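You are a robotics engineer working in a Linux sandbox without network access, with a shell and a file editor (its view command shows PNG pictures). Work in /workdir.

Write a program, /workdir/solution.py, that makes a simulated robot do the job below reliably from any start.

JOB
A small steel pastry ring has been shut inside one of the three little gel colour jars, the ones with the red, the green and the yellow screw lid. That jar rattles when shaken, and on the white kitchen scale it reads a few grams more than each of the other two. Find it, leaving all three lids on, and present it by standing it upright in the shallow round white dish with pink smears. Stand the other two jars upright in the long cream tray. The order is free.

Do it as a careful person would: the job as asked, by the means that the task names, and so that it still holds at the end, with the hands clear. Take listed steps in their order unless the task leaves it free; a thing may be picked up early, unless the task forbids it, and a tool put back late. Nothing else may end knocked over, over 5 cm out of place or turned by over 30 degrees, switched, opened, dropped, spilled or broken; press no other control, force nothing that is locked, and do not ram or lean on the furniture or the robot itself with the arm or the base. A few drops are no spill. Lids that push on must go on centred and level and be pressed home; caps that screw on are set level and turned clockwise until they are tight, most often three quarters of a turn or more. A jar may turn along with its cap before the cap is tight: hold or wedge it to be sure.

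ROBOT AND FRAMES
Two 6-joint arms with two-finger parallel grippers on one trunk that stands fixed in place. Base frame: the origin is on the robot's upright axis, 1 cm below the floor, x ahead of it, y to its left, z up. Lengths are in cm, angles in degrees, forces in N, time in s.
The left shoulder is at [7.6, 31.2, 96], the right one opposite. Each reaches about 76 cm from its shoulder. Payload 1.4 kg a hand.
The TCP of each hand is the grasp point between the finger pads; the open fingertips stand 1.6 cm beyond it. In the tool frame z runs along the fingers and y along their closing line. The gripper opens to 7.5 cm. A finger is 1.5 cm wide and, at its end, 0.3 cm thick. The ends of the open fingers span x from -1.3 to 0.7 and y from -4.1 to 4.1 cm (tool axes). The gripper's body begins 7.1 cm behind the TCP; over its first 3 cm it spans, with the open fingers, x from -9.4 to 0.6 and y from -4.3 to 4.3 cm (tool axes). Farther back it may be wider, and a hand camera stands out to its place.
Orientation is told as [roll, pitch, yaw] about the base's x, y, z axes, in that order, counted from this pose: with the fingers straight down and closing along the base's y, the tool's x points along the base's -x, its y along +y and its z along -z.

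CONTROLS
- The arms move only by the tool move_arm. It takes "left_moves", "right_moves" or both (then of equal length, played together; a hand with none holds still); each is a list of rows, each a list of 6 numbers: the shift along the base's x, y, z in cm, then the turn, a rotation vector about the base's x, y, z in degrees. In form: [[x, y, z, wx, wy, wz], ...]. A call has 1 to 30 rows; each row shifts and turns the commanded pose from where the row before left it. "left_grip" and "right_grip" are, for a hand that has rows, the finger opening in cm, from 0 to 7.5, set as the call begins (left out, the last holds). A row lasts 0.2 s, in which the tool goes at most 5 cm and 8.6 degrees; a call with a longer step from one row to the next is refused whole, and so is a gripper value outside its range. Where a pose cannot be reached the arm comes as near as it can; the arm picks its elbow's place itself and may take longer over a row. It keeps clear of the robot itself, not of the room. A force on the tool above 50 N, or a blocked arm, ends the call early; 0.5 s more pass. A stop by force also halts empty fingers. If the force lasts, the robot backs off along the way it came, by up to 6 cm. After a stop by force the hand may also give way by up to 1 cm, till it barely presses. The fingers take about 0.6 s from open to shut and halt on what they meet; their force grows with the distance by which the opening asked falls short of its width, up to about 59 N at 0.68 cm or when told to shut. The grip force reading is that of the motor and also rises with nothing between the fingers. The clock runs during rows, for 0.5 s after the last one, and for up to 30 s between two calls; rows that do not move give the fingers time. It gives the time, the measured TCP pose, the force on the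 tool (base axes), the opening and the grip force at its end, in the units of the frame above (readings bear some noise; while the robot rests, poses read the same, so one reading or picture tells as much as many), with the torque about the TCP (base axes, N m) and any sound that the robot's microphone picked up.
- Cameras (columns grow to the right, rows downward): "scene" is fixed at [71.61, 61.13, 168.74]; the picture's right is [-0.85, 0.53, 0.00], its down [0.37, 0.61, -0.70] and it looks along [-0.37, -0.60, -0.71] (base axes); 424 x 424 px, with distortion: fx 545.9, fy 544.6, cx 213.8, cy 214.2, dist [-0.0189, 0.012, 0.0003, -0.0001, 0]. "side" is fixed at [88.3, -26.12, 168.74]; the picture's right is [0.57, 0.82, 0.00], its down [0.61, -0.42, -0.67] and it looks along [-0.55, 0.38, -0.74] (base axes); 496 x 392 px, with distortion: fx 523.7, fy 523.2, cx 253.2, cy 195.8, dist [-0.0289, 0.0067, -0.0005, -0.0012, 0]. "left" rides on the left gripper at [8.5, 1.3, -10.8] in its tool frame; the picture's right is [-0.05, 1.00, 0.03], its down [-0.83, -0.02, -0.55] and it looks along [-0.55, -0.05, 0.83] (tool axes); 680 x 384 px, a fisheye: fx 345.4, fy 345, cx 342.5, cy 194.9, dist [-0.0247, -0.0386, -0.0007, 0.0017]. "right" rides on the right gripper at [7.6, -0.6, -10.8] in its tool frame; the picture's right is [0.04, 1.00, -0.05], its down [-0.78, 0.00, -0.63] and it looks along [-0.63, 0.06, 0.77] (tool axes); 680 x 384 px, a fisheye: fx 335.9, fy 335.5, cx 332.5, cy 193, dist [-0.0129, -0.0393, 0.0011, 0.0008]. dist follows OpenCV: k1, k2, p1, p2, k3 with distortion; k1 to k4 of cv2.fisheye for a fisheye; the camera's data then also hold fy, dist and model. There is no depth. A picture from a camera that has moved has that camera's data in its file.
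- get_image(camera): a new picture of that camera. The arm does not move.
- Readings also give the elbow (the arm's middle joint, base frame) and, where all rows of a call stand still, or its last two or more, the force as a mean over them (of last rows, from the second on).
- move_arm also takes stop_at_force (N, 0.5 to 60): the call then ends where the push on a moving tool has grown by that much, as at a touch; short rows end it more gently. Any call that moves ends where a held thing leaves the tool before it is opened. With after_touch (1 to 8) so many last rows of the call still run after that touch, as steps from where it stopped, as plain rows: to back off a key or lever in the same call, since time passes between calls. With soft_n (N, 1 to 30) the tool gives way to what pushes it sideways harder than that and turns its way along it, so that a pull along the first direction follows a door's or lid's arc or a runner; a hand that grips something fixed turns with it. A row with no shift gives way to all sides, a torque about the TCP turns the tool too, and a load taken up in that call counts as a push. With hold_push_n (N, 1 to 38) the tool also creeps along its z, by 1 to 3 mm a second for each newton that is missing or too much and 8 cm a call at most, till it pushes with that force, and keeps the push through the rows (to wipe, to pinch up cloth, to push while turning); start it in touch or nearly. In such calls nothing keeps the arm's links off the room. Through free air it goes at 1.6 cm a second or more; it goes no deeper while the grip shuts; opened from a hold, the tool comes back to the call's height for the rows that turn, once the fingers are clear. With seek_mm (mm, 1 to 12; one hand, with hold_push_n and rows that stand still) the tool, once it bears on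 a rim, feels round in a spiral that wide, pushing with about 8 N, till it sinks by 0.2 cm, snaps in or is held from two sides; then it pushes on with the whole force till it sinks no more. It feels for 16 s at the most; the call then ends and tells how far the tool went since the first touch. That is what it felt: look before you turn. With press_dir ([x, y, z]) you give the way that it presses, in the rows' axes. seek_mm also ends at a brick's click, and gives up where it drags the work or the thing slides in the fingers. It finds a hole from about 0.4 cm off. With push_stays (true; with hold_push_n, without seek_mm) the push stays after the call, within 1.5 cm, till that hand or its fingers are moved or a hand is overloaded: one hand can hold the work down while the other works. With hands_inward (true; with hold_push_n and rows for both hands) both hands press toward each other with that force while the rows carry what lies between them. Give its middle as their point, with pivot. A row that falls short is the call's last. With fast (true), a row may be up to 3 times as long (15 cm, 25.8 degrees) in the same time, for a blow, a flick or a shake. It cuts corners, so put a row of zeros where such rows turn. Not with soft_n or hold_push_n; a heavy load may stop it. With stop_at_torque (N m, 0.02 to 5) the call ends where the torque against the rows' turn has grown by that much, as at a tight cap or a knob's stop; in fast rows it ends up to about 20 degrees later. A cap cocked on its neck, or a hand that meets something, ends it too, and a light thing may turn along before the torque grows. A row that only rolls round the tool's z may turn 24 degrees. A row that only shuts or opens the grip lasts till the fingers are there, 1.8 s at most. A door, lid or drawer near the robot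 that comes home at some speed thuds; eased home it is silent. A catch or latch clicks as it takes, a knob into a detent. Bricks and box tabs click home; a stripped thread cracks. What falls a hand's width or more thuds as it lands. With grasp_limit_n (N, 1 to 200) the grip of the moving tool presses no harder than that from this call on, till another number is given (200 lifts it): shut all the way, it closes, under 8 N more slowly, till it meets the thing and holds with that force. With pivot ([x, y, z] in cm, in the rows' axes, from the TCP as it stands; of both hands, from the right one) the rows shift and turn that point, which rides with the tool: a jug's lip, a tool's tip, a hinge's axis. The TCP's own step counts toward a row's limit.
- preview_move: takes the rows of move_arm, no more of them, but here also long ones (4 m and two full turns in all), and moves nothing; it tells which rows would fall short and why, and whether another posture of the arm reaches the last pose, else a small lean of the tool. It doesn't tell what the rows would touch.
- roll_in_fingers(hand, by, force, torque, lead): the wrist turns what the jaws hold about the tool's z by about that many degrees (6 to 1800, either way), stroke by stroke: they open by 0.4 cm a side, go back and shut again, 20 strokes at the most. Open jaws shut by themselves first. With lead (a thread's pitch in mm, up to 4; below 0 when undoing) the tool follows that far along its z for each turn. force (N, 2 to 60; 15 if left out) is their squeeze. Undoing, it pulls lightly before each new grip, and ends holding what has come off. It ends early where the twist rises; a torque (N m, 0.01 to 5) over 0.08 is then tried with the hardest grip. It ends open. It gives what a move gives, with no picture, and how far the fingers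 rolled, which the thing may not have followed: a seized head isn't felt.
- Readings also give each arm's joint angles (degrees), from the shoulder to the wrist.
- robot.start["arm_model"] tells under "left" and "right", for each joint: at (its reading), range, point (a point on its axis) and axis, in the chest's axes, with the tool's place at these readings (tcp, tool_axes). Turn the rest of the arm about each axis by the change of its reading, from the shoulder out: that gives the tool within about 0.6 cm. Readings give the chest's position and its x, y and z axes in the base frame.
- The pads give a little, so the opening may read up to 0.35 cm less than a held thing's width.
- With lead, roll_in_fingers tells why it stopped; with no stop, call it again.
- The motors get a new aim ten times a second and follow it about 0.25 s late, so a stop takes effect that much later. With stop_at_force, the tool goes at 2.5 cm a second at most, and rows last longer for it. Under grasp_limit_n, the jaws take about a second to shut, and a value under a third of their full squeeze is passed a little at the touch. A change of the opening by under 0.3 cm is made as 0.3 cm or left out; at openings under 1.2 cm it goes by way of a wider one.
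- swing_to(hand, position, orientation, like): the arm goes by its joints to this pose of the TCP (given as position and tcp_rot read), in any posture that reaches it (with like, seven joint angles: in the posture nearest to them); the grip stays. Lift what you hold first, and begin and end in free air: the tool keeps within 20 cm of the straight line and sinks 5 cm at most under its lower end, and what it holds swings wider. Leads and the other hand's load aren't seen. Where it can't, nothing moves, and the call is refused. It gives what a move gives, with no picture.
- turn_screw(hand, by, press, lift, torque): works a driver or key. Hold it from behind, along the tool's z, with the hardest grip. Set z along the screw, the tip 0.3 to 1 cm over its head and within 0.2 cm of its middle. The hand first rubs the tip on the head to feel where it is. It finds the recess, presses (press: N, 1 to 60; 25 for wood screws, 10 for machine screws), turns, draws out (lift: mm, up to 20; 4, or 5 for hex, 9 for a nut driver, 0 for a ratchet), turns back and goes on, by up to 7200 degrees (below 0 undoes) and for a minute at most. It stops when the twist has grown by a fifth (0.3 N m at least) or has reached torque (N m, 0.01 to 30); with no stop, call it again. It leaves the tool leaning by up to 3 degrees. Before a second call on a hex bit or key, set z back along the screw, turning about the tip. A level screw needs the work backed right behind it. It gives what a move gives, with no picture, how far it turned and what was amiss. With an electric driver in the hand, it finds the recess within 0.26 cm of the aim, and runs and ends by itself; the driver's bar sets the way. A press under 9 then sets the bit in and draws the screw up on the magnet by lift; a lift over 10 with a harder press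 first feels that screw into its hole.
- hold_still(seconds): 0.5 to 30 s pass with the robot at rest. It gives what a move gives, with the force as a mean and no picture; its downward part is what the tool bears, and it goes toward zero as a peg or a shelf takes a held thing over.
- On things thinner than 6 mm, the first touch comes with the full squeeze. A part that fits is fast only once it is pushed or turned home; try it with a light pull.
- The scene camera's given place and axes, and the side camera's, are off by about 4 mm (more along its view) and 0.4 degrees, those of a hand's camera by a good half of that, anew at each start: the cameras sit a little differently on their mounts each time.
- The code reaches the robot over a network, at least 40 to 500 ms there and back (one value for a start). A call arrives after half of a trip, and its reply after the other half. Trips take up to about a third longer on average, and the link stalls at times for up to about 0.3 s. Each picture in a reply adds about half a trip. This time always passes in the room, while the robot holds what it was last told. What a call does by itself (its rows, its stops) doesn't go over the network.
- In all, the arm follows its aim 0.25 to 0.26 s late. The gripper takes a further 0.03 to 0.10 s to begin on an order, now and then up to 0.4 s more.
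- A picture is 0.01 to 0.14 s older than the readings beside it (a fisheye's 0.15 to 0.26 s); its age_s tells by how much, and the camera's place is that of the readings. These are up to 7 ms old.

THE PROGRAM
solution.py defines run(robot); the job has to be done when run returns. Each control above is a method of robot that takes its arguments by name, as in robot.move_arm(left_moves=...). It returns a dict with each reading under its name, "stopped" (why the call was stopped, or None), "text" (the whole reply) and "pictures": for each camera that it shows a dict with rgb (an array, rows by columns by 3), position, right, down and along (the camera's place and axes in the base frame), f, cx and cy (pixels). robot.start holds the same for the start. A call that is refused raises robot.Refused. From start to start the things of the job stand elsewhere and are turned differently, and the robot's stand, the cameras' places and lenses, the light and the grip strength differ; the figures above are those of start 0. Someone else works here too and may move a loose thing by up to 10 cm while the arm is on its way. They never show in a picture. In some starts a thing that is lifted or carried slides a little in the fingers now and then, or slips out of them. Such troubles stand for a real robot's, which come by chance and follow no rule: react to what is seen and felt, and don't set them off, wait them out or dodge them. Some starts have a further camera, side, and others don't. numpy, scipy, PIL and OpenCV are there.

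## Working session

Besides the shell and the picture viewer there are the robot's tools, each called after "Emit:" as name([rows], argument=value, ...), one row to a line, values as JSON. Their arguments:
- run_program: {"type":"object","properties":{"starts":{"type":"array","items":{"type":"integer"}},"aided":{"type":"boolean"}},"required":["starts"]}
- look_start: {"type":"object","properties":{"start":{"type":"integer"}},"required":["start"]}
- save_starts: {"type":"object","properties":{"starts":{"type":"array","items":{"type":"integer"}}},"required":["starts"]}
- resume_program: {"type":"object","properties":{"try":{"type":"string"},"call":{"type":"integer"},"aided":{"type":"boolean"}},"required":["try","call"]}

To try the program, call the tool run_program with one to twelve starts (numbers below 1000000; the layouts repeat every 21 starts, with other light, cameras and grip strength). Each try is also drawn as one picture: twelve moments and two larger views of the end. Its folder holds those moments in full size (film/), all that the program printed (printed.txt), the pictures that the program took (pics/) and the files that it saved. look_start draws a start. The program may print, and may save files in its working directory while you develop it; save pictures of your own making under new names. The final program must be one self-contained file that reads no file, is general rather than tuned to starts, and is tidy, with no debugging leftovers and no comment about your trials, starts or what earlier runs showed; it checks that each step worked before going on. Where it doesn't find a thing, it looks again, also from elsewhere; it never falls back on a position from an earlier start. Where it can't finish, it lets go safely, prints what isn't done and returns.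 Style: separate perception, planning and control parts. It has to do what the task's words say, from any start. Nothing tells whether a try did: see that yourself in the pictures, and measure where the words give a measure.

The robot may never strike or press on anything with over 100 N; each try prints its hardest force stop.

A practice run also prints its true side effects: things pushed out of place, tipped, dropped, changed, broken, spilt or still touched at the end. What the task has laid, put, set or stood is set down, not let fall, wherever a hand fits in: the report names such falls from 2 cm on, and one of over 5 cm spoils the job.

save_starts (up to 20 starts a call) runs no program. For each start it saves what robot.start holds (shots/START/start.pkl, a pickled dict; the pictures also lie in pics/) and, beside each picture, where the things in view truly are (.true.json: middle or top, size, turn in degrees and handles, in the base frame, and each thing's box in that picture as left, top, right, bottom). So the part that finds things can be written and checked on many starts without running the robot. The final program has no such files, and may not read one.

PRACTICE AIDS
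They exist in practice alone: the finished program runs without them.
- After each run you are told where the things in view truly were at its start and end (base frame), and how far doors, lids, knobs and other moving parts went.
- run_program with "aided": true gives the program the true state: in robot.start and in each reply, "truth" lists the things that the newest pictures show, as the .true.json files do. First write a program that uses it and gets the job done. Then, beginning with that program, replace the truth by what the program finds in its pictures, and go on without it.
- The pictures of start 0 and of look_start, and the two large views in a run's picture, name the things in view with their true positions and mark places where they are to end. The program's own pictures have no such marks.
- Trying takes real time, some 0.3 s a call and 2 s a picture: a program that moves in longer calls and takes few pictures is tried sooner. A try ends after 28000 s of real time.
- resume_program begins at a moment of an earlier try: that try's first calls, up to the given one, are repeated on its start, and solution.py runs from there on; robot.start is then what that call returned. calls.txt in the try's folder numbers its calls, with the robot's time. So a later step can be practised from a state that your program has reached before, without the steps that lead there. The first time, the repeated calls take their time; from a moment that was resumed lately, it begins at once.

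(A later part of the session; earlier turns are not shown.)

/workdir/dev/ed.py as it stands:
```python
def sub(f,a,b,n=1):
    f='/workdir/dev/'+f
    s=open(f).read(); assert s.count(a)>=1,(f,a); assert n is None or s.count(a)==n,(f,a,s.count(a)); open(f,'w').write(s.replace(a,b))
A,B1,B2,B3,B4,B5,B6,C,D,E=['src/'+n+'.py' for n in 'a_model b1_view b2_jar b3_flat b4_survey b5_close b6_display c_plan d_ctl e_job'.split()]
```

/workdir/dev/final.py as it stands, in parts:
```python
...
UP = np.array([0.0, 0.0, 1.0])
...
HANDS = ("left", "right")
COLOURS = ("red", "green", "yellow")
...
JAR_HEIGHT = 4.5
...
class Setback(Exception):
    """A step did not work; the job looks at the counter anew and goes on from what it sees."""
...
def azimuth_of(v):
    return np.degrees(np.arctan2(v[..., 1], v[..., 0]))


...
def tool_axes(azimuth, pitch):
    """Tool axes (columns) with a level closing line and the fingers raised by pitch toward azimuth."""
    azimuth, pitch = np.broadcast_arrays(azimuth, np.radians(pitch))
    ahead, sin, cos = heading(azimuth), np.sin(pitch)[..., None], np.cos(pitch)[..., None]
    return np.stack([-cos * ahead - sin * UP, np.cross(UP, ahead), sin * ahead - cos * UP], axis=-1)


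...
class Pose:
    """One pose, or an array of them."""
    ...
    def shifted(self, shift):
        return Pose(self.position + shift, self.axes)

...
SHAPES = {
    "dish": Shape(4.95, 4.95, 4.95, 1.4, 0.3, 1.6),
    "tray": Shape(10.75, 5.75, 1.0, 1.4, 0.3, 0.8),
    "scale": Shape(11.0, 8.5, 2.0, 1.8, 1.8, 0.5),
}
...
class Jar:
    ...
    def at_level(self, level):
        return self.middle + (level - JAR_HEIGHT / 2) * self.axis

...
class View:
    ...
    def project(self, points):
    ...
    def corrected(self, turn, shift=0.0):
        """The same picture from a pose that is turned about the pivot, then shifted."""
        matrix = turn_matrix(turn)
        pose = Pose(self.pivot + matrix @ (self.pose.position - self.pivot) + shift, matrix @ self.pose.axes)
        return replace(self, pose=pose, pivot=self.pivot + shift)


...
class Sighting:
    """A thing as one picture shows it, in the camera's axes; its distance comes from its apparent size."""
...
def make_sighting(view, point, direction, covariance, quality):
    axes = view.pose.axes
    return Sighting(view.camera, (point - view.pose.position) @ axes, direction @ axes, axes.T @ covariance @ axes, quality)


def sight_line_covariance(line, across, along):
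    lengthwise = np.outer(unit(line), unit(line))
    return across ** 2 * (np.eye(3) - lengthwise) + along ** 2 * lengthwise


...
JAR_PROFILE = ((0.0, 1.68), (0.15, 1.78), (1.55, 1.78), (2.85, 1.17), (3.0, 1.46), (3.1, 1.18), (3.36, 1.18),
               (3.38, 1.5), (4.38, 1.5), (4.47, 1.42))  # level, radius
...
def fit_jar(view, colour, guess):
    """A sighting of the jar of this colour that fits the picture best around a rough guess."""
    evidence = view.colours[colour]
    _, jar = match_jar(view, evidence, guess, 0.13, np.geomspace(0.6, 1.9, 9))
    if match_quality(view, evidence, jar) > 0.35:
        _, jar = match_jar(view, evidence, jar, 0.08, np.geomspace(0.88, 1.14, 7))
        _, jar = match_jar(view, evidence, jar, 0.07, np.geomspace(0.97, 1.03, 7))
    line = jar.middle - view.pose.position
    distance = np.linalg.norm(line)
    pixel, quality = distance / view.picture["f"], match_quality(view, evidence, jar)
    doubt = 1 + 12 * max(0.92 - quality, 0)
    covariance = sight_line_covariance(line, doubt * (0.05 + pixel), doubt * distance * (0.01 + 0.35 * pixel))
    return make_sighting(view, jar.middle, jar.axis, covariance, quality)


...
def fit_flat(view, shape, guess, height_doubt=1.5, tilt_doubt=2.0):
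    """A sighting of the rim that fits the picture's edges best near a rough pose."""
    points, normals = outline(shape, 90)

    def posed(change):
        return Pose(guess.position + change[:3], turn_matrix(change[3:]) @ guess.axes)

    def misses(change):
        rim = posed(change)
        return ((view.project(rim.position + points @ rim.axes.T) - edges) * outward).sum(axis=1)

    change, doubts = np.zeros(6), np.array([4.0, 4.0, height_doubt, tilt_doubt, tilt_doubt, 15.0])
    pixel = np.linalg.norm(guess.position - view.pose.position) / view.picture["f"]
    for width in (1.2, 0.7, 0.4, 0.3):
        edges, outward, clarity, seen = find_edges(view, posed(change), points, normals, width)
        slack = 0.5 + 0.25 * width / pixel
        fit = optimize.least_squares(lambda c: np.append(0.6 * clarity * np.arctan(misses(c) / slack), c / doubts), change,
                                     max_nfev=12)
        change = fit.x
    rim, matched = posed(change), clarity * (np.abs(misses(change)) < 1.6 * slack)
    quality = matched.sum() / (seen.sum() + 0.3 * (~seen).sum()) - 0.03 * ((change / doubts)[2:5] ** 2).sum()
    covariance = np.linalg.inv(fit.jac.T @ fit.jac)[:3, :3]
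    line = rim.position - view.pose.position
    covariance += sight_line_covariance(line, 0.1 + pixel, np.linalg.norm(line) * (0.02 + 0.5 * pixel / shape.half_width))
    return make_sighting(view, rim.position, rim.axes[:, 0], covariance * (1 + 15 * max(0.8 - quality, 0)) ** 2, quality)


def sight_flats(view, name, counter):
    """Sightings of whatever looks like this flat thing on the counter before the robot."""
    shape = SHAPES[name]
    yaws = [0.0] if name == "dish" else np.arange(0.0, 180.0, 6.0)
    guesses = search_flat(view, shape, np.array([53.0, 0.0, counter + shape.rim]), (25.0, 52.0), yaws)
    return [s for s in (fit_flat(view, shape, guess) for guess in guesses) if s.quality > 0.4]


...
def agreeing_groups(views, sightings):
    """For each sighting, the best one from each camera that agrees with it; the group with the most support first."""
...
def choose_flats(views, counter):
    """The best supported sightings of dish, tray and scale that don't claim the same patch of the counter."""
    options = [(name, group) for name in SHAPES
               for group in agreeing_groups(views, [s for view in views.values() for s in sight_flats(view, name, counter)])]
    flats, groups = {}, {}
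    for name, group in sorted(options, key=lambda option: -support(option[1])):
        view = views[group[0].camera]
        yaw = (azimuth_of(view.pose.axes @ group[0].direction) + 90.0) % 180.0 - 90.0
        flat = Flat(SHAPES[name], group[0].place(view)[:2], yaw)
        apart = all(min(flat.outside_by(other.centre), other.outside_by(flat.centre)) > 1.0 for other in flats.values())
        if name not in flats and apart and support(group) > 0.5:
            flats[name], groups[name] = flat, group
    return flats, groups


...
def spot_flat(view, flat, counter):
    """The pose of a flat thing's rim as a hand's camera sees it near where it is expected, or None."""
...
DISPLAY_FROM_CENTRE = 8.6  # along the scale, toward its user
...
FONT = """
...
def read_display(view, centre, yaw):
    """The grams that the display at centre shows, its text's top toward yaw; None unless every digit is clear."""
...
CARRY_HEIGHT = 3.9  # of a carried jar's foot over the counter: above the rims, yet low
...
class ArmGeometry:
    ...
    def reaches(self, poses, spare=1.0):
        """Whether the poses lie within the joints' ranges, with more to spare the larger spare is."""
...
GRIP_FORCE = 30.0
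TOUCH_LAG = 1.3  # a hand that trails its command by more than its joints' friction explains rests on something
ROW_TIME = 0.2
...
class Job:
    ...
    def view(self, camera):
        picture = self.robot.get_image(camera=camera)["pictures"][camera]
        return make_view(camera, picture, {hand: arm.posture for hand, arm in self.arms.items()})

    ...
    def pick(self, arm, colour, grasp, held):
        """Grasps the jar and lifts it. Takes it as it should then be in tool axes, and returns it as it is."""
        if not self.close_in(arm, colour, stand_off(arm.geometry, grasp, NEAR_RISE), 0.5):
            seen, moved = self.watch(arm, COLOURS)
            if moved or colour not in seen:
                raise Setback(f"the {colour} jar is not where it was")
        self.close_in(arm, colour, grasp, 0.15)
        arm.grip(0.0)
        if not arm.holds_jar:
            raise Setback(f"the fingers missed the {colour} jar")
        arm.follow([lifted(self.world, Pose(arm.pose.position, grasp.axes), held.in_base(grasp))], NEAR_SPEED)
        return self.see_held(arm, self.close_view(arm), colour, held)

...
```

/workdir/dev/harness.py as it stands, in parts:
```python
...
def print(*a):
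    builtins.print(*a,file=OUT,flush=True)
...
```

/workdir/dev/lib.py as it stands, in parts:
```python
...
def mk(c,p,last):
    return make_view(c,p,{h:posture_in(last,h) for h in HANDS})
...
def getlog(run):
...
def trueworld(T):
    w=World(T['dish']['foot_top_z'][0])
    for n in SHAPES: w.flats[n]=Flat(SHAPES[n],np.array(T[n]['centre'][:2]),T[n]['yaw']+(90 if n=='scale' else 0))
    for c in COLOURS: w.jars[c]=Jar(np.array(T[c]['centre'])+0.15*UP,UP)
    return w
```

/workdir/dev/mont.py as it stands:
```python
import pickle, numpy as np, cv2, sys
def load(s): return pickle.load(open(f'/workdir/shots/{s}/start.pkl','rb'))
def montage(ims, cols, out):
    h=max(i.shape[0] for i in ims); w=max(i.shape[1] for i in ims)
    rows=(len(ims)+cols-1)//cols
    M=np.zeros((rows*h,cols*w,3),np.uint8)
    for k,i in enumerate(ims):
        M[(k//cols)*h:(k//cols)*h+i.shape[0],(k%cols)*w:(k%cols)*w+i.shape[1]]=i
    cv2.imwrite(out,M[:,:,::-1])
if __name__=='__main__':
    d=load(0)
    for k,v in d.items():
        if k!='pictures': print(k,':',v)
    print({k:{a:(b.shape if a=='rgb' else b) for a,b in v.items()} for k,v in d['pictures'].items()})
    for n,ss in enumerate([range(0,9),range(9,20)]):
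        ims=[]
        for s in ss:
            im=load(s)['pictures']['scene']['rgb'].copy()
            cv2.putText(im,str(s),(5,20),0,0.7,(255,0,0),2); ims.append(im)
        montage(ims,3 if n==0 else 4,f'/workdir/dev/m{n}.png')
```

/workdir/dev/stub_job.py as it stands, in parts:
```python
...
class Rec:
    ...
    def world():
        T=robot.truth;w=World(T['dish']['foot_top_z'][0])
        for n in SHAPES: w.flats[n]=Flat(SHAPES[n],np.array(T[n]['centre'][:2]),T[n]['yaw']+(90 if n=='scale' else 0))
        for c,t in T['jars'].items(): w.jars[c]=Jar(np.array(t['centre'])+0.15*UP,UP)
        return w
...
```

View /workdir/dev/m0.png

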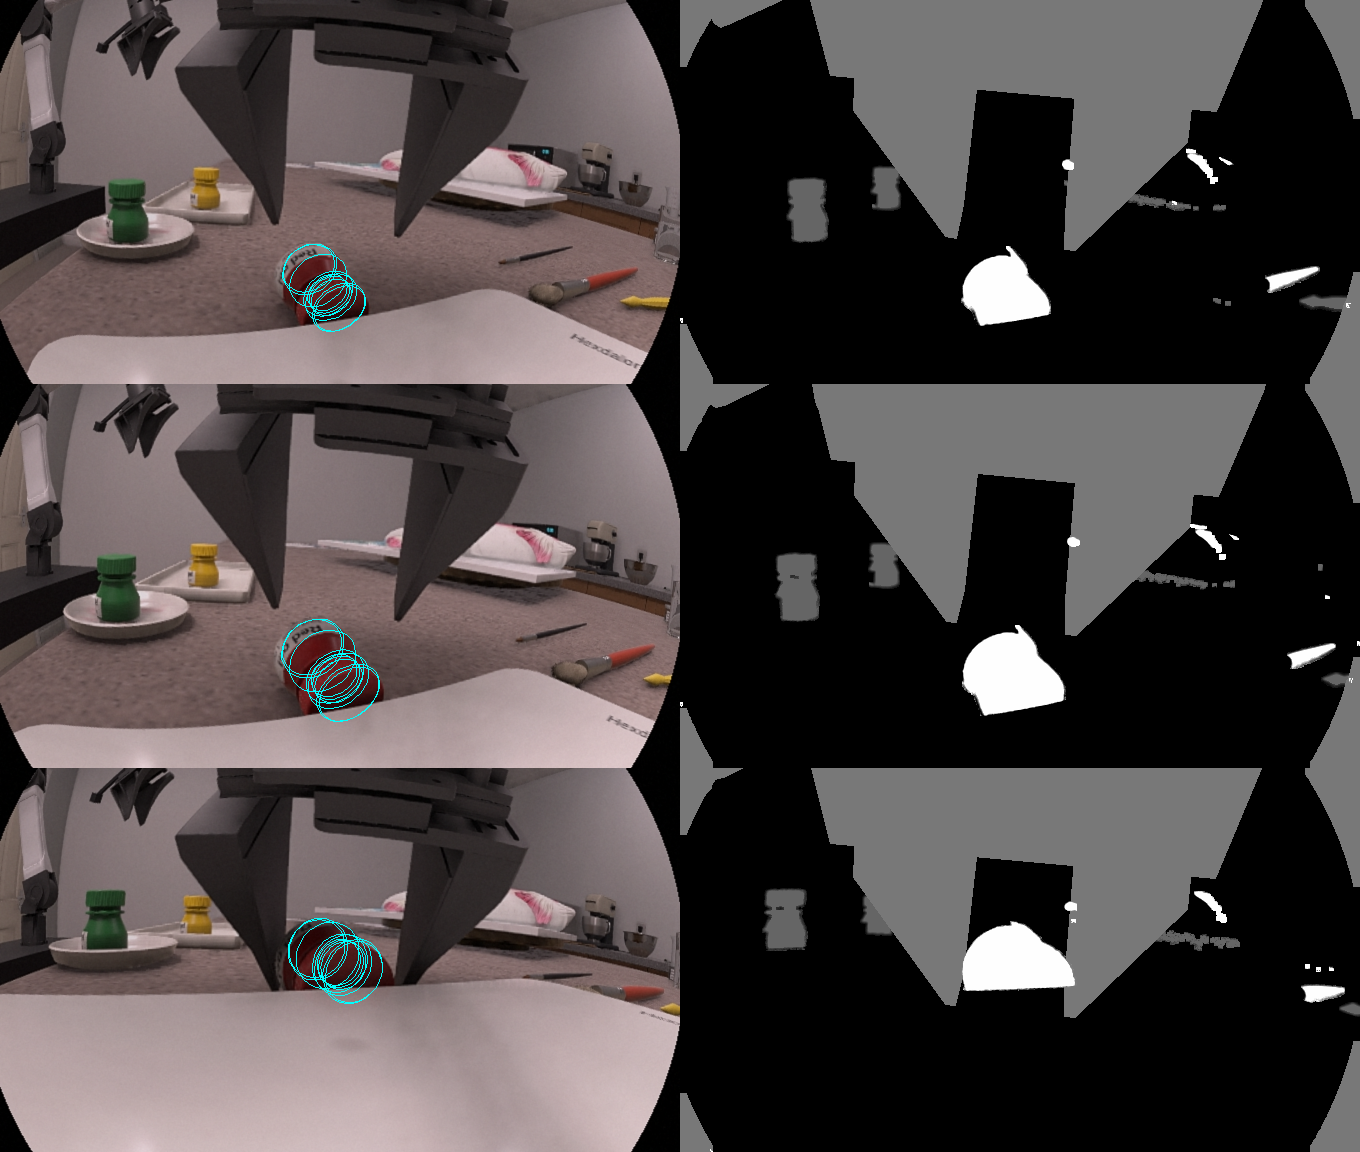

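```bash
cd /workdir/dev; python3 - <<'X'
exec(open('/workdir/dev/ed.py').read())
sub(B2,"doubt * distance * (0.01 + 0.35 * pixel))","doubt ** 2 * distance * (0.01 + 0.35 * pixel))")
sub(B2,"    doubt = 1 + 12 * max(0.92 - quality, 0)\n","    doubt = 1 + 12 * max(0.92 - quality, 0)  # a jar that is partly hidden looks smaller, and so farther away\n")
sub(E,"""        if not arm.holds_jar:
            raise Setback(f"the fingers missed""","""        if not arm.holds_jar:
            arm.geometry.offset = np.zeros(3)
            raise Setback(f"the fingers missed""")
sub(D,"TOUCH_LAG = 1.3","TOUCH_LAG = 1.1")
X
(python3 ta.py 14 016_start23 016_start25 016_start34 016_start35 016_start36 016_start28 > u1.txt &  python3 ta.py 14 016_start37 016_start38 016_start39 017_start41 016_start45 017_start40 > u2.txt; wait); cat u1.txt u2.txt | cut -c1-170 | tail -50
cat > tq.py <<'E'
exec(open('lib.py').read())
Q={}
for run in sys.argv[1:]:
    L=getlog(run)
    for k,(tag,r,last,T) in enumerate(L):
        if tag.endswith('aim_at_jar') and 'shift' in tag:
            c,p=list(r['pictures'].items())[0];v=mk(c,p,last)
            col=min(COLOURS,key=lambda n:np.linalg.norm((np.array(T[n]['centre'])-last[c+'_position'])[:2]))
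            Q.setdefault(tag,[]).append(fit_jar(v,col,Jar(np.array(T[col]['centre']),UP)).quality)
for t,q in Q.items(): print(t,len(q),np.percentile(q,[0,2,10,25,50,90]).round(2))
E
python3 tq.py 018_start4{2,3,4,6,7} & python3 tq.py 018_start5{0,1,2,3} 018_start48; wait
```

```text
23 87 watch 0.9s miss scale
25 81 watch 1.3s miss scale
25 110 watch 0.7s miss scale
34 80 watch 1.6s miss dish; miss tray
28 36 look_ 3.0s TILT yellow 94 az -150 true 94 -59.0
28 40 watch 2.1s TILT yellow 94 az -154 true 94 -59.0
28 144 watch 1.4s miss yellow
37 32 look_ 2.8s TILT red 94 az 176 true 94 -92.0
37 35 watch 1.9s TILT red 98 az 180 true 94 -92.0
37 150 watch 0.8s miss yellow
38 11 watch 1.3s err tray 0.9
38 24 watch 1.0s err tray 0.8
38 30 watch 1.0s err tray 0.8
38 53 watch 1.1s err tray 0.9
38 65 watch 1.1s err tray 0.8
38 78 watch 0.9s err tray 1.0
38 106 watch 0.7s miss tray
41 42 look_ 2.4s TILT red 94 az -102 true 94 167.0
41 46 watch 2.2s TILT red 98 az -106 true 94 167.0
41 86 look_ 2.2s TILT red 94 az 176 true 94 92.0
41 90 watch 1.9s TILT red 94 az 176 true 94 92.0
41 169 look_ 2.3s TILT yellow 98 az 128 true 94 -148.0
41 173 watch 1.5s TILT yellow 98 az 128 true 94 -148.0
41 205 look_ 2.4s TILT yellow 98 az 142 true 94 -154.0
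41 209 watch 1.9s TILT yellow 98 az 142 true 94 -154.0
41 256 watch 1.4s err tray 0.8
45 128 look_ 3.2s TILT yellow 94 az 42 true 94 -42.0
45 132 watch 2.1s TILT yellow 94 az 42 true 94 -42.0
40 46 look_ 2.6s TILT red 98 az -98 true 94 -24.0
40 50 watch 2.2s TILT red 94 az -94 true 94 -24.0
40 134 look_ 2.7s TILT red 180 az -180 true 180 -110.0
40 138 watch 2.1s TILT red 180 az -180 true 180 -110.0
40 148 look_ 2.4s TILT red 180 az -180 true 180 -110.0
shift_jar/approach/g/aim_at_jar 35 [0.91 0.92 0.95 0.96 0.96 0.98]
shift_jar/pick/close_in/g/aim_at_jar 71 [0.78 0.83 0.91 0.93 0.96 0.98]
shift_jar/approach/g/aim_at_jar 35 [0.75 0.75 0.94 0.96 0.96 0.97]
shift_jar/pick/close_in/g/aim_at_jar 75 [0.81 0.88 0.9  0.93 0.96 0.97]
```

```bash
cd /workdir/dev; cat > build.sh <<'E'
cd /workdir/dev
python3 -c "
import glob
open('final.py','w').write('\n\n\n'.join(open(f).read().strip('\n') for f in sorted(glob.glob('src/*.py')))+'\n')"
if [ "$1" = dev ]; then cat final.py harness.py $2 > ../solution.py; else cp final.py ../solution.py; fi; python3 -c "exec(open('final.py').read())"; wc -l ../solution.py
E
sh build.sh; python3 -m pyflakes final.py; python3 -m pycodestyle --max-line-length=120 final.py | head; awk 'length>120{print FILENAME":"FNR": "length": "$0}' src/*.py; python3 - <<'E'
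import re,ast
s=open('/workdir/dev/final.py').read();t=ast.parse(s)
names=set()
for n in ast.walk(t):
    if isinstance(n,(ast.FunctionDef,ast.ClassDef)): names.add(n.name)
    if isinstance(n,ast.Name) and isinstance(n.ctx,ast.Store): names.add(n.id)
    if isinstance(n,ast.arg): names.add(n.arg)
print([n for n in names if len(re.findall(r'\b'+n+r'\b',s))<2])
print(re.findall(r'\n{4,}',s))
E
```

```text
1616 ../solution.py
src/b1_view.py:7: 121: HUES = {"red": (-4.0, 17.0, 0.33), "green": (130.0, 32.0, 0.22), "yellow": (52.0, 18.0, 0.38)}  # hue, spread, saturation
src/b1_view.py:72: 124:     return Sighting(view.camera, (point - view.pose.position) @ axes, direction @ axes, axes.T @ covariance @ axes, quality)
src/b1_view.py:132: 124:     pose = Pose(np.array(picture["position"], float), np.column_stack([picture[key] for key in ("right", "down", "along")]))
src/b2_jar.py:21: 126:     rings = (np.array([jar.at_level(level) + radius * circle for level, radius in JAR_PROFILE]) - view.pose.position) @ axes.T
src/b2_jar.py:26: 131:     for part in sorted(range(len(JAR_PROFILE) - 1), key=lambda k: -abs(JAR_PROFILE[k][0] + JAR_PROFILE[k + 1][0] - 2 * eye_level)):
src/b2_jar.py:39: 123:     """The area of evidence that the jar covers at best, and the jar there: shifted across the view, and stretched away."""
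src/b2_jar.py:45: 127:         gain = cv2.matchTemplate(crop, coloured, cv2.TM_CCORR) + cv2.matchTemplate(np.maximum(crop, -0.1), label, cv2.TM_CCORR)
src/b3_flat.py:9: 127:     points = np.sign(normals) * [shape.half_length - shape.corner, shape.half_width - shape.corner, 0] + shape.corner * normals
src/b3_flat.py:44: 127:     """Across each outline point: the pixel where the whiteness falls most, the direction, how clearly, and if it's in view."""
src/b3_flat.py:49: 125:     reach = 3.0 + width * view.picture["f"] / np.linalg.norm(rim.position + points @ rim.axes.T - view.pose.position, axis=1)
src/b3_flat.py:78: 123:         fit = optimize.least_squares(lambda c: np.append(0.6 * clarity * np.arctan(misses(c) / slack), c / doubts), change,
src/b3_flat.py:85: 122:     covariance += sight_line_covariance(line, 0.1 + pixel, np.linalg.norm(line) * (0.02 + 0.5 * pixel / shape.half_width))
src/b3_flat.py:86: 121:     return make_sighting(view, rim.position, rim.axes[:, 0], covariance * (1 + 15 * max(0.8 - quality, 0)) ** 2, quality)
src/b4_survey.py:39: 123:     terms = [(k, s, np.linalg.inv(np.linalg.cholesky(s.covariance))) for k, name in enumerate(names) for s in groups[name]]
src/b4_survey.py:60: 131:     return {camera: views[camera].corrected(e[:3], e[3:]) for camera, e in zip(cameras, errors)}, dict(zip(names, places)), counter
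src/b4_survey.py:66: 125:                for group in agreeing_groups(views, [s for view in views.values() for s in sight_flats(view, name, counter)])]
src/b4_survey.py:116: 124:         level = [s for s in found if abs(s.place(views[s.camera])[2] - counter - 3.0) < 2.5 + 0.1 * np.linalg.norm(s.point)]
src/b5_close.py:20: 131:     guesses = [guess for lift in (-1.2, 0.0, 1.2) for guess in search_flat(view, flat.shape, centre + lift * UP, (3.0, 3.0), yaws)]
src/b6_display.py:24: 123:     cells = np.array([[[".-+#".index(mark) for mark in cell] for cell in row.split()] for row in FONT.strip().split("\n")])
src/b6_display.py:29: 122:     """A crop of the display as seen from straight above: 1 on the strokes, also where glare pales them, and 0 between."""
src/c_plan.py:64: 122:         """Balls that cover the shut hand and its camera: x, y, z in tool axes, radius, and the side a finger opens to."""
src/c_plan.py:115: 127:     reached = [np.all([geometry.reaches(pose, spare) for pose in (way[0], way[-1], way[0].shifted(CARRY_HEIGHT * UP))], axis=0)
src/c_plan.py:215: 121:     """For each point to go by: the way's length, and more where it is tight, near the counter's edge or out of reach."""
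src/c_plan.py:223: 121:     front_x, front_y = np.transpose(sorted((flat.centre for flat in world.flats.values()), key=lambda centre: centre[1]))
src/c_plan.py:298: 121:     """Where and how a hand may leave a fallen jar: the hand, each hold's cost till the jar stands, its pose, the jar."""
src/c_plan.py:316: 123:     to_stand = {hand: np.min([place[1] for place in places if place[0] == hand], axis=0, initial=np.inf) for hand in HANDS}
src/c_plan.py:366: 124:     over_tcp = np.degrees(np.arctan2(-geometry.gaze[0], geometry.gaze[2]) - np.arctan2(geometry.lens[0], -geometry.lens[2]))
src/c_plan.py:397: 121:     """A jar's colour and what is next for it: "raise", "read", or a flat thing's name or None (the counter) to go to."""
src/d_ctl.py:50: 123:         return self._squeezing and 2.0 < self.opening < JAR_HEIGHT + 0.6 and self.reply[self.hand + "_gripper_force"] > 5.0
src/e_job.py:50: 121:         """Looks with all cameras but the working hand's. Returns the things that they see, and those that have moved."""
['__getitem__']
[]
python3.13: No module named pyflakes
python3.13: No module named pycodestyle
```

```bash
cd /workdir/dev; cp -r src src_v3; python3 - <<'X'
exec(open('/workdir/dev/ed.py').read())
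sub(B1,'''HUES = {"red": (-4.0, 17.0, 0.33), "green": (130.0, 32.0, 0.22), "yellow": (52.0, 18.0, 0.38)}  # hue, spread, saturation''',
'''HUES = {  # hue, its spread, least saturation
    "red": (-4.0, 17.0, 0.33),
    "green": (130.0, 32.0, 0.22),
    "yellow": (52.0, 18.0, 0.38),
}''')
sub(B1,'''    axes = view.pose.axes
    return Sighting(view.camera, (point - view.pose.position) @ axes, direction @ axes, axes.T @ covariance @ axes, quality)''',
'''    axes, line = view.pose.axes, point - view.pose.position
    return Sighting(view.camera, line @ axes, direction @ axes, axes.T @ covariance @ axes, quality)''')
sub(B1,'''    pose = Pose(np.array(picture["position"], float), np.column_stack([picture[key] for key in ("right", "down", "along")]))''',
'''    axes = np.column_stack([picture[key] for key in ("right", "down", "along")])
    pose = Pose(np.array(picture["position"], float), axes)''')
sub(B2,'''    rings = (np.array([jar.at_level(level) + radius * circle for level, radius in JAR_PROFILE]) - view.pose.position) @ axes.T
''','''    rings = np.array([jar.at_level(level) + radius * circle for level, radius in JAR_PROFILE])
    rings = (rings - view.pose.position) @ axes.T
''')
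sub(B2,'''    for part in sorted(range(len(JAR_PROFILE) - 1), key=lambda k: -abs(JAR_PROFILE[k][0] + JAR_PROFILE[k + 1][0] - 2 * eye_level)):
''','''    off_eye_level = [abs((low + high) / 2 - eye_level) for (low, _), (high, _) in zip(JAR_PROFILE, JAR_PROFILE[1:])]
    for part in np.argsort(off_eye_level)[::-1]:
''')
sub(B2,'''"""The area of evidence that the jar covers at best, and the jar there: shifted across the view, and stretched away."""''',
'''"""The most evidence that the jar covers if shifted across the view and stretched away, and the jar there."""''')
sub(B2,'''        gain = cv2.matchTemplate(crop, coloured, cv2.TM_CCORR) + cv2.matchTemplate(np.maximum(crop, -0.1), label, cv2.TM_CCORR)
''','''        gain = cv2.matchTemplate(crop, coloured, cv2.TM_CCORR)
        gain += cv2.matchTemplate(np.maximum(crop, -0.1), label, cv2.TM_CCORR)
''')
sub(B3,'''    points = np.sign(normals) * [shape.half_length - shape.corner, shape.half_width - shape.corner, 0] + shape.corner * normals
''','''    corner_centres = np.sign(normals) * [shape.half_length - shape.corner, shape.half_width - shape.corner, 0]
    points = corner_centres + shape.corner * normals
''')
sub(B3,'''"""Across each outline point: the pixel where the whiteness falls most, the direction, how clearly, and if it's in view."""
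    pixels = view.project(rim.position + points @ rim.axes.T)
''','''"""For each outline point: the pixel where the whiteness falls most, which way, how clearly, and if it's in view."""
    places = rim.position + points @ rim.axes.T
    pixels = view.project(places)
''')
sub(B3,"np.linalg.norm(rim.position + points @ rim.axes.T - view.pose.position, axis=1)","np.linalg.norm(places - view.pose.position, axis=1)")
sub(B3,'''        fit = optimize.least_squares(lambda c: np.append(0.6 * clarity * np.arctan(misses(c) / slack), c / doubts), change,
                                     max_nfev=12)''','''        fit = optimize.least_squares(lambda c: np.append(0.6 * clarity * np.arctan(misses(c) / slack), c / doubts),
                                     change, max_nfev=12)''')
sub(B3,'''    covariance = np.linalg.inv(fit.jac.T @ fit.jac)[:3, :3]
    line = rim.position - view.pose.position
    covariance += sight_line_covariance(line, 0.1 + pixel, np.linalg.norm(line) * (0.02 + 0.5 * pixel / shape.half_width))
    return make_sighting(view, rim.position, rim.axes[:, 0], covariance * (1 + 15 * max(0.8 - quality, 0)) ** 2, quality)
''','''    line = rim.position - view.pose.position
    depth_doubt = np.linalg.norm(line) * (0.02 + 0.5 * pixel / shape.half_width)
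    covariance = np.linalg.inv(fit.jac.T @ fit.jac)[:3, :3] + sight_line_covariance(line, 0.1 + pixel, depth_doubt)
    doubt = 1 + 15 * max(0.8 - quality, 0)
    return make_sighting(view, rim.position, rim.axes[:, 0], doubt ** 2 * covariance, quality)
''')
sub(B4,'''    terms = [(k, s, np.linalg.inv(np.linalg.cholesky(s.covariance))) for k, name in enumerate(names) for s in groups[name]]''',
'''    terms = [(k, s, np.linalg.inv(np.linalg.cholesky(s.covariance)))
             for k, name in enumerate(names) for s in groups[name]]''')
sub(B4,'''    return {camera: views[camera].corrected(e[:3], e[3:]) for camera, e in zip(cameras, errors)}, dict(zip(names, places)), counter''',
'''    aligned = {camera: views[camera].corrected(e[:3], e[3:]) for camera, e in zip(cameras, errors)}
    return aligned, dict(zip(names, places)), counter''')
sub(B4,'''    options = [(name, group) for name in SHAPES
               for group in agreeing_groups(views, [s for view in views.values() for s in sight_flats(view, name, counter)])]''',
'''    sightings = {name: [s for view in views.values() for s in sight_flats(view, name, counter)] for name in SHAPES}
    options = [(name, group) for name in SHAPES for group in agreeing_groups(views, sightings[name])]''')
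sub(B4,'''        level = [s for s in found if abs(s.place''','''        level = [s for s in found
                 if abs(s.place''')
sub(B5,'''for lift in (-1.2, 0.0, 1.2) for guess in''','''for lift in (-1.2, 0.0, 1.2)
               for guess in''')
sub(B6,'''    cells = np.array([[[".-+#".index(mark) for mark in cell] for cell in row.split()] for row in FONT.strip().split("\\n")])''',
'''    rows = FONT.strip().splitlines()
    cells = np.array([[[".-+#".index(mark) for mark in cell] for cell in row.split()] for row in rows])''')
sub(B6,'"""A crop of the display as seen from straight above: 1 on the strokes, also where glare pales them, and 0 between."""','"""The display as seen from straight above: 1 on the strokes, also where glare pales them, and 0 between."""')
sub(C,'"""Balls that cover the shut hand and its camera: x, y, z in tool axes, radius, and the side a finger opens to."""','"""Balls that cover the shut hand and its camera: x, y, z in tool axes, radius, the side a finger opens to."""')
sub(C,'''    reached = [np.all([geometry.reaches(pose, spare) for pose in (way[0], way[-1], way[0].shifted(CARRY_HEIGHT * UP))], axis=0)
               for spare in (0.8, 1.6, 2.6)]''','''    needed = way[0], way[-1], way[0].shifted(CARRY_HEIGHT * UP)
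    reached = [np.all([geometry.reaches(pose, spare) for pose in needed], axis=0) for spare in (0.8, 1.6, 2.6)]''')
sub(C,'''the way's length, and more where it is tight, near the counter's edge or out of reach."""''','''the way's length, more where it is tight, near the counter's edge or out of reach."""''')
sub(C,'''    front_x, front_y = np.transpose(sorted((flat.centre for flat in world.flats.values()), key=lambda centre: centre[1]))''',
'''    front_y, front_x = np.transpose(sorted((flat.centre[1], flat.centre[0]) for flat in world.flats.values()))''')
sub(C,'''"""Where and how a hand may leave a fallen jar: the hand, each hold's cost till the jar stands, its pose, the jar."""''','''"""Ways to leave a fallen jar: the hand, each hold's cost till the jar stands, each hold's pose, and the jar."""''')
sub(C,'''axis=0, initial=np.inf) for hand in HANDS}''','''axis=0, initial=np.inf)
                for hand in HANDS}''')
sub(C,'''    over_tcp = np.degrees(np.arctan2(-geometry.gaze[0], geometry.gaze[2]) - np.arctan2(geometry.lens[0], -geometry.lens[2]))
    axes = tool_axes(-side * inward - azimuth_of(gaze), pitch - 0.6 * over_tcp)''','''    over_tcp = np.arctan2(-geometry.gaze[0], geometry.gaze[2]) - np.arctan2(geometry.lens[0], -geometry.lens[2])
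    axes = tool_axes(-side * inward - azimuth_of(gaze), pitch - 0.6 * np.degrees(over_tcp))''')
sub(C,'''"""A jar's colour and what is next for it: "raise", "read", or a flat thing's name or None (the counter) to go to."""''','''"""A jar's colour and what is next for it, or None if the job is done.

    That is "raise", "read", or where it is to go: a flat thing's name, or None for the counter.
    """''')
sub(D,'''        return self._squeezing and 2.0 < self.opening < JAR_HEIGHT + 0.6 and self.reply[self.hand + "_gripper_force"] > 5.0''',
'''        pressing = self._squeezing and self.reply[self.hand + "_gripper_force"] > 5.0
        return pressing and 2.0 < self.opening < JAR_HEIGHT + 0.6''')
sub(E,'Returns the things that they see, and those that have moved."""','Returns the things they see, and those that have moved."""')
X
sh build.sh; awk 'length>120{print FILENAME":"FNR": "length": "$0}' src/*.py
cat > tr.py <<'E'
exec(open('lib.py').read())
for run in sys.argv[1:]:
    out=[]
    for k,(tag,r,last,T) in enumerate(getlog(run)):
        if tag=='read_scale' and r['pictures']:
            c,p=list(r['pictures'].items())[0];v=mk(c,p,last);w=trueworld(T);f=w.flats['scale'];rim=spot_flat(v,f,w.counter)
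            out.append('norim' if rim is None else read_display(v,rim.position-DISPLAY_FROM_CENTRE*rim.axes[:,0],azimuth_of(rim.axes[:,0])))
    print(run,out)
E
(python3 tr.py 018_start4{2,3,4,6,7}; python3 tp.py 3 1) & (python3 tr.py 018_start5{0,1,2,3} 018_start4{8,9}; python3 ta.py 6 016_start28 017_start40); wait
```

```text
1637 ../solution.py
018_start42 [45, 45, 51, 51, 45, 45]
018_start43 [49, None, 49, 43, None, 43, 43, None, 43]
018_start44 [52, None, 52, 47, 47, 46, 46]
018_start46 [53, None, 53, 47, 47, 47, None, 47]
018_start47 [47, None, 47, 47, None, 47, 53, None, 53]
018_start50 [50, 50, 43, 43, 43, 43]
018_start51 [47, 47, 52, 52, 46, 46]
018_start52 [44, None, 44, 51, None, 51, 44, None, 44]
018_start53 [48, None, 48, 53, None, 53, 47, 47]
018_start48 [50, 50, None, 45, 45, 43, 43]
018_start49 [43, 43, 49, 49, 44, 44]
28 36 look_ 3.1s TILT yellow 94 az -150 true 94 -59.0
28 40 watch 2.1s TILT yellow 94 az -154 true 94 -59.0
40 46 look_ 2.7s TILT red 98 az -98 true 94 -24.0
40 50 watch 2.3s TILT red 94 az -94 true 94 -24.0
21 [57. -7.] None az   34 3.6s cost 11.4 6.4 l sw  -21 p  50 yz -0.00 -> sw   47 p  50 yz -0.00 lie [52. -4.] None way 6
22 [ 45. -24.] scale az  105 3.8s cost 1.9 5.2 r sw  -73 p  42 yz 0.00 -> sw  106 p -52 yz -0.00 UP [ 47. -31.] scale way 12
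23 [ 52. -33.] scale az  -39 3.7s cost 7.2 6.4 r sw   55 p  22 yz 0.00 -> sw  -67 p  22 yz -0.00 lie [ 51. -33.] scale way 1
25 [ 55. -19.] None az -105 3.6s cost 0.8 5.2 r sw   63 p  42 yz 0.00 -> sw  119 p -44 yz -0.00 UP [ 54. -17.] None way 5
26 [55. 16.] None az   75 3.5s cost 5.1 5.2 l sw  -79 p  50 yz 0.17 -> sw -124 p -44 yz -0.00 UP [43. 13.] tray way 15
28 [ 53. -14.] None az  154 3.8s cost 0.4 5.2 r sw  -45 p  46 yz 0.00 -> sw  114 p -44 yz -0.00 UP [ 54. -12.] None way 4
29 [49.  7.] None az  -46 3.3s cost 12.4 6.4 l sw   60 p  32 yz 0.00 -> sw  -52 p  22 yz 0.00 lie [40.  3.] tray way 10
30 [ 48. -31.] scale az   71 3.6s cost 7.4 5.4 r sw -105 p   2 yz 0.00 -> sw  -54 p   2 yz -0.00 lie [ 43. -33.] scale way 4
31 [ 55. -26.] scale az  -28 3.1s cost 7.5 6.4 r sw   58 p  42 yz 0.00 -> sw  -71 p  42 yz -0.00 lie [ 54. -30.] scale way 2
32 [47. 13.] tray az   19 3.2s cost 8.2 6.4 l sw  -48 p  14 yz -0.00 -> sw   16 p  14 yz -0.00 lie [47. 10.] tray way 7
33 [62.  0.] None az  -51 3.7s cost 15.3 6.4 r sw   -1 p  46 yz 0.00 -> sw  -41 p  46 yz 0.00 lie [55. -2.] None way 8
34 [51. -5.] None az  -13 4.0s cost 7.4 6.4 r sw   49 p  30 yz 0.00 -> sw  -58 p  30 yz 0.00 lie [51. -7.] None way 0
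03 [ 47. -24.] scale az   19 2.8s cost 8.0 6.4 r sw  -80 p  18 yz -0.00 -> sw   45 p  18 yz -0.00 lie [ 46. -26.] scale way 3
06 [ 52. -14.] scale az -119 2.8s cost 0.8 5.2 r sw   43 p  46 yz 0.00 -> sw -113 p -48 yz -0.00 UP [ 58. -22.] scale way 21
14 [51. -6.] None az   45 3.1s cost 9.8 5.4 r sw    6 p  38 yz 0.00 -> sw   57 p  38 yz 0.00 lie [42.  7.] tray way 14
15 [68. -1.] None az    7 1.8s NONE
16 [ 47. -25.] None az  -92 3.9s cost 0.7 5.2 r sw   84 p  42 yz 0.00 -> sw  113 p -44 yz -0.00 UP [ 48. -25.] None way 4
17 [39. -9.] None az  -65 4.2s cost 1.1 5.2 r sw   85 p  42 yz 0.00 -> sw  107 p -44 yz -0.00 UP [ 45. -10.] None way 12
18 [ 54. -17.] scale az  -25 3.3s cost 8.0 6.4 r sw   50 p  30 yz 0.00 -> sw  -58 p  30 yz 0.00 lie [ 52. -24.] scale way 7
19 [62.  4.] None az   81 3.1s cost 10.0 6.4 l sw    5 p  44 yz -0.00 -> sw   40 p  34 yz -0.00 lie [51.  4.] tray way 11
20 [ 51. -28.] scale az -119 3.7s cost 0.2 5.2 r sw   60 p  42 yz 0.00 -> sw  120 p -52 yz -0.00 UP [ 50. -31.] scale way 3
```

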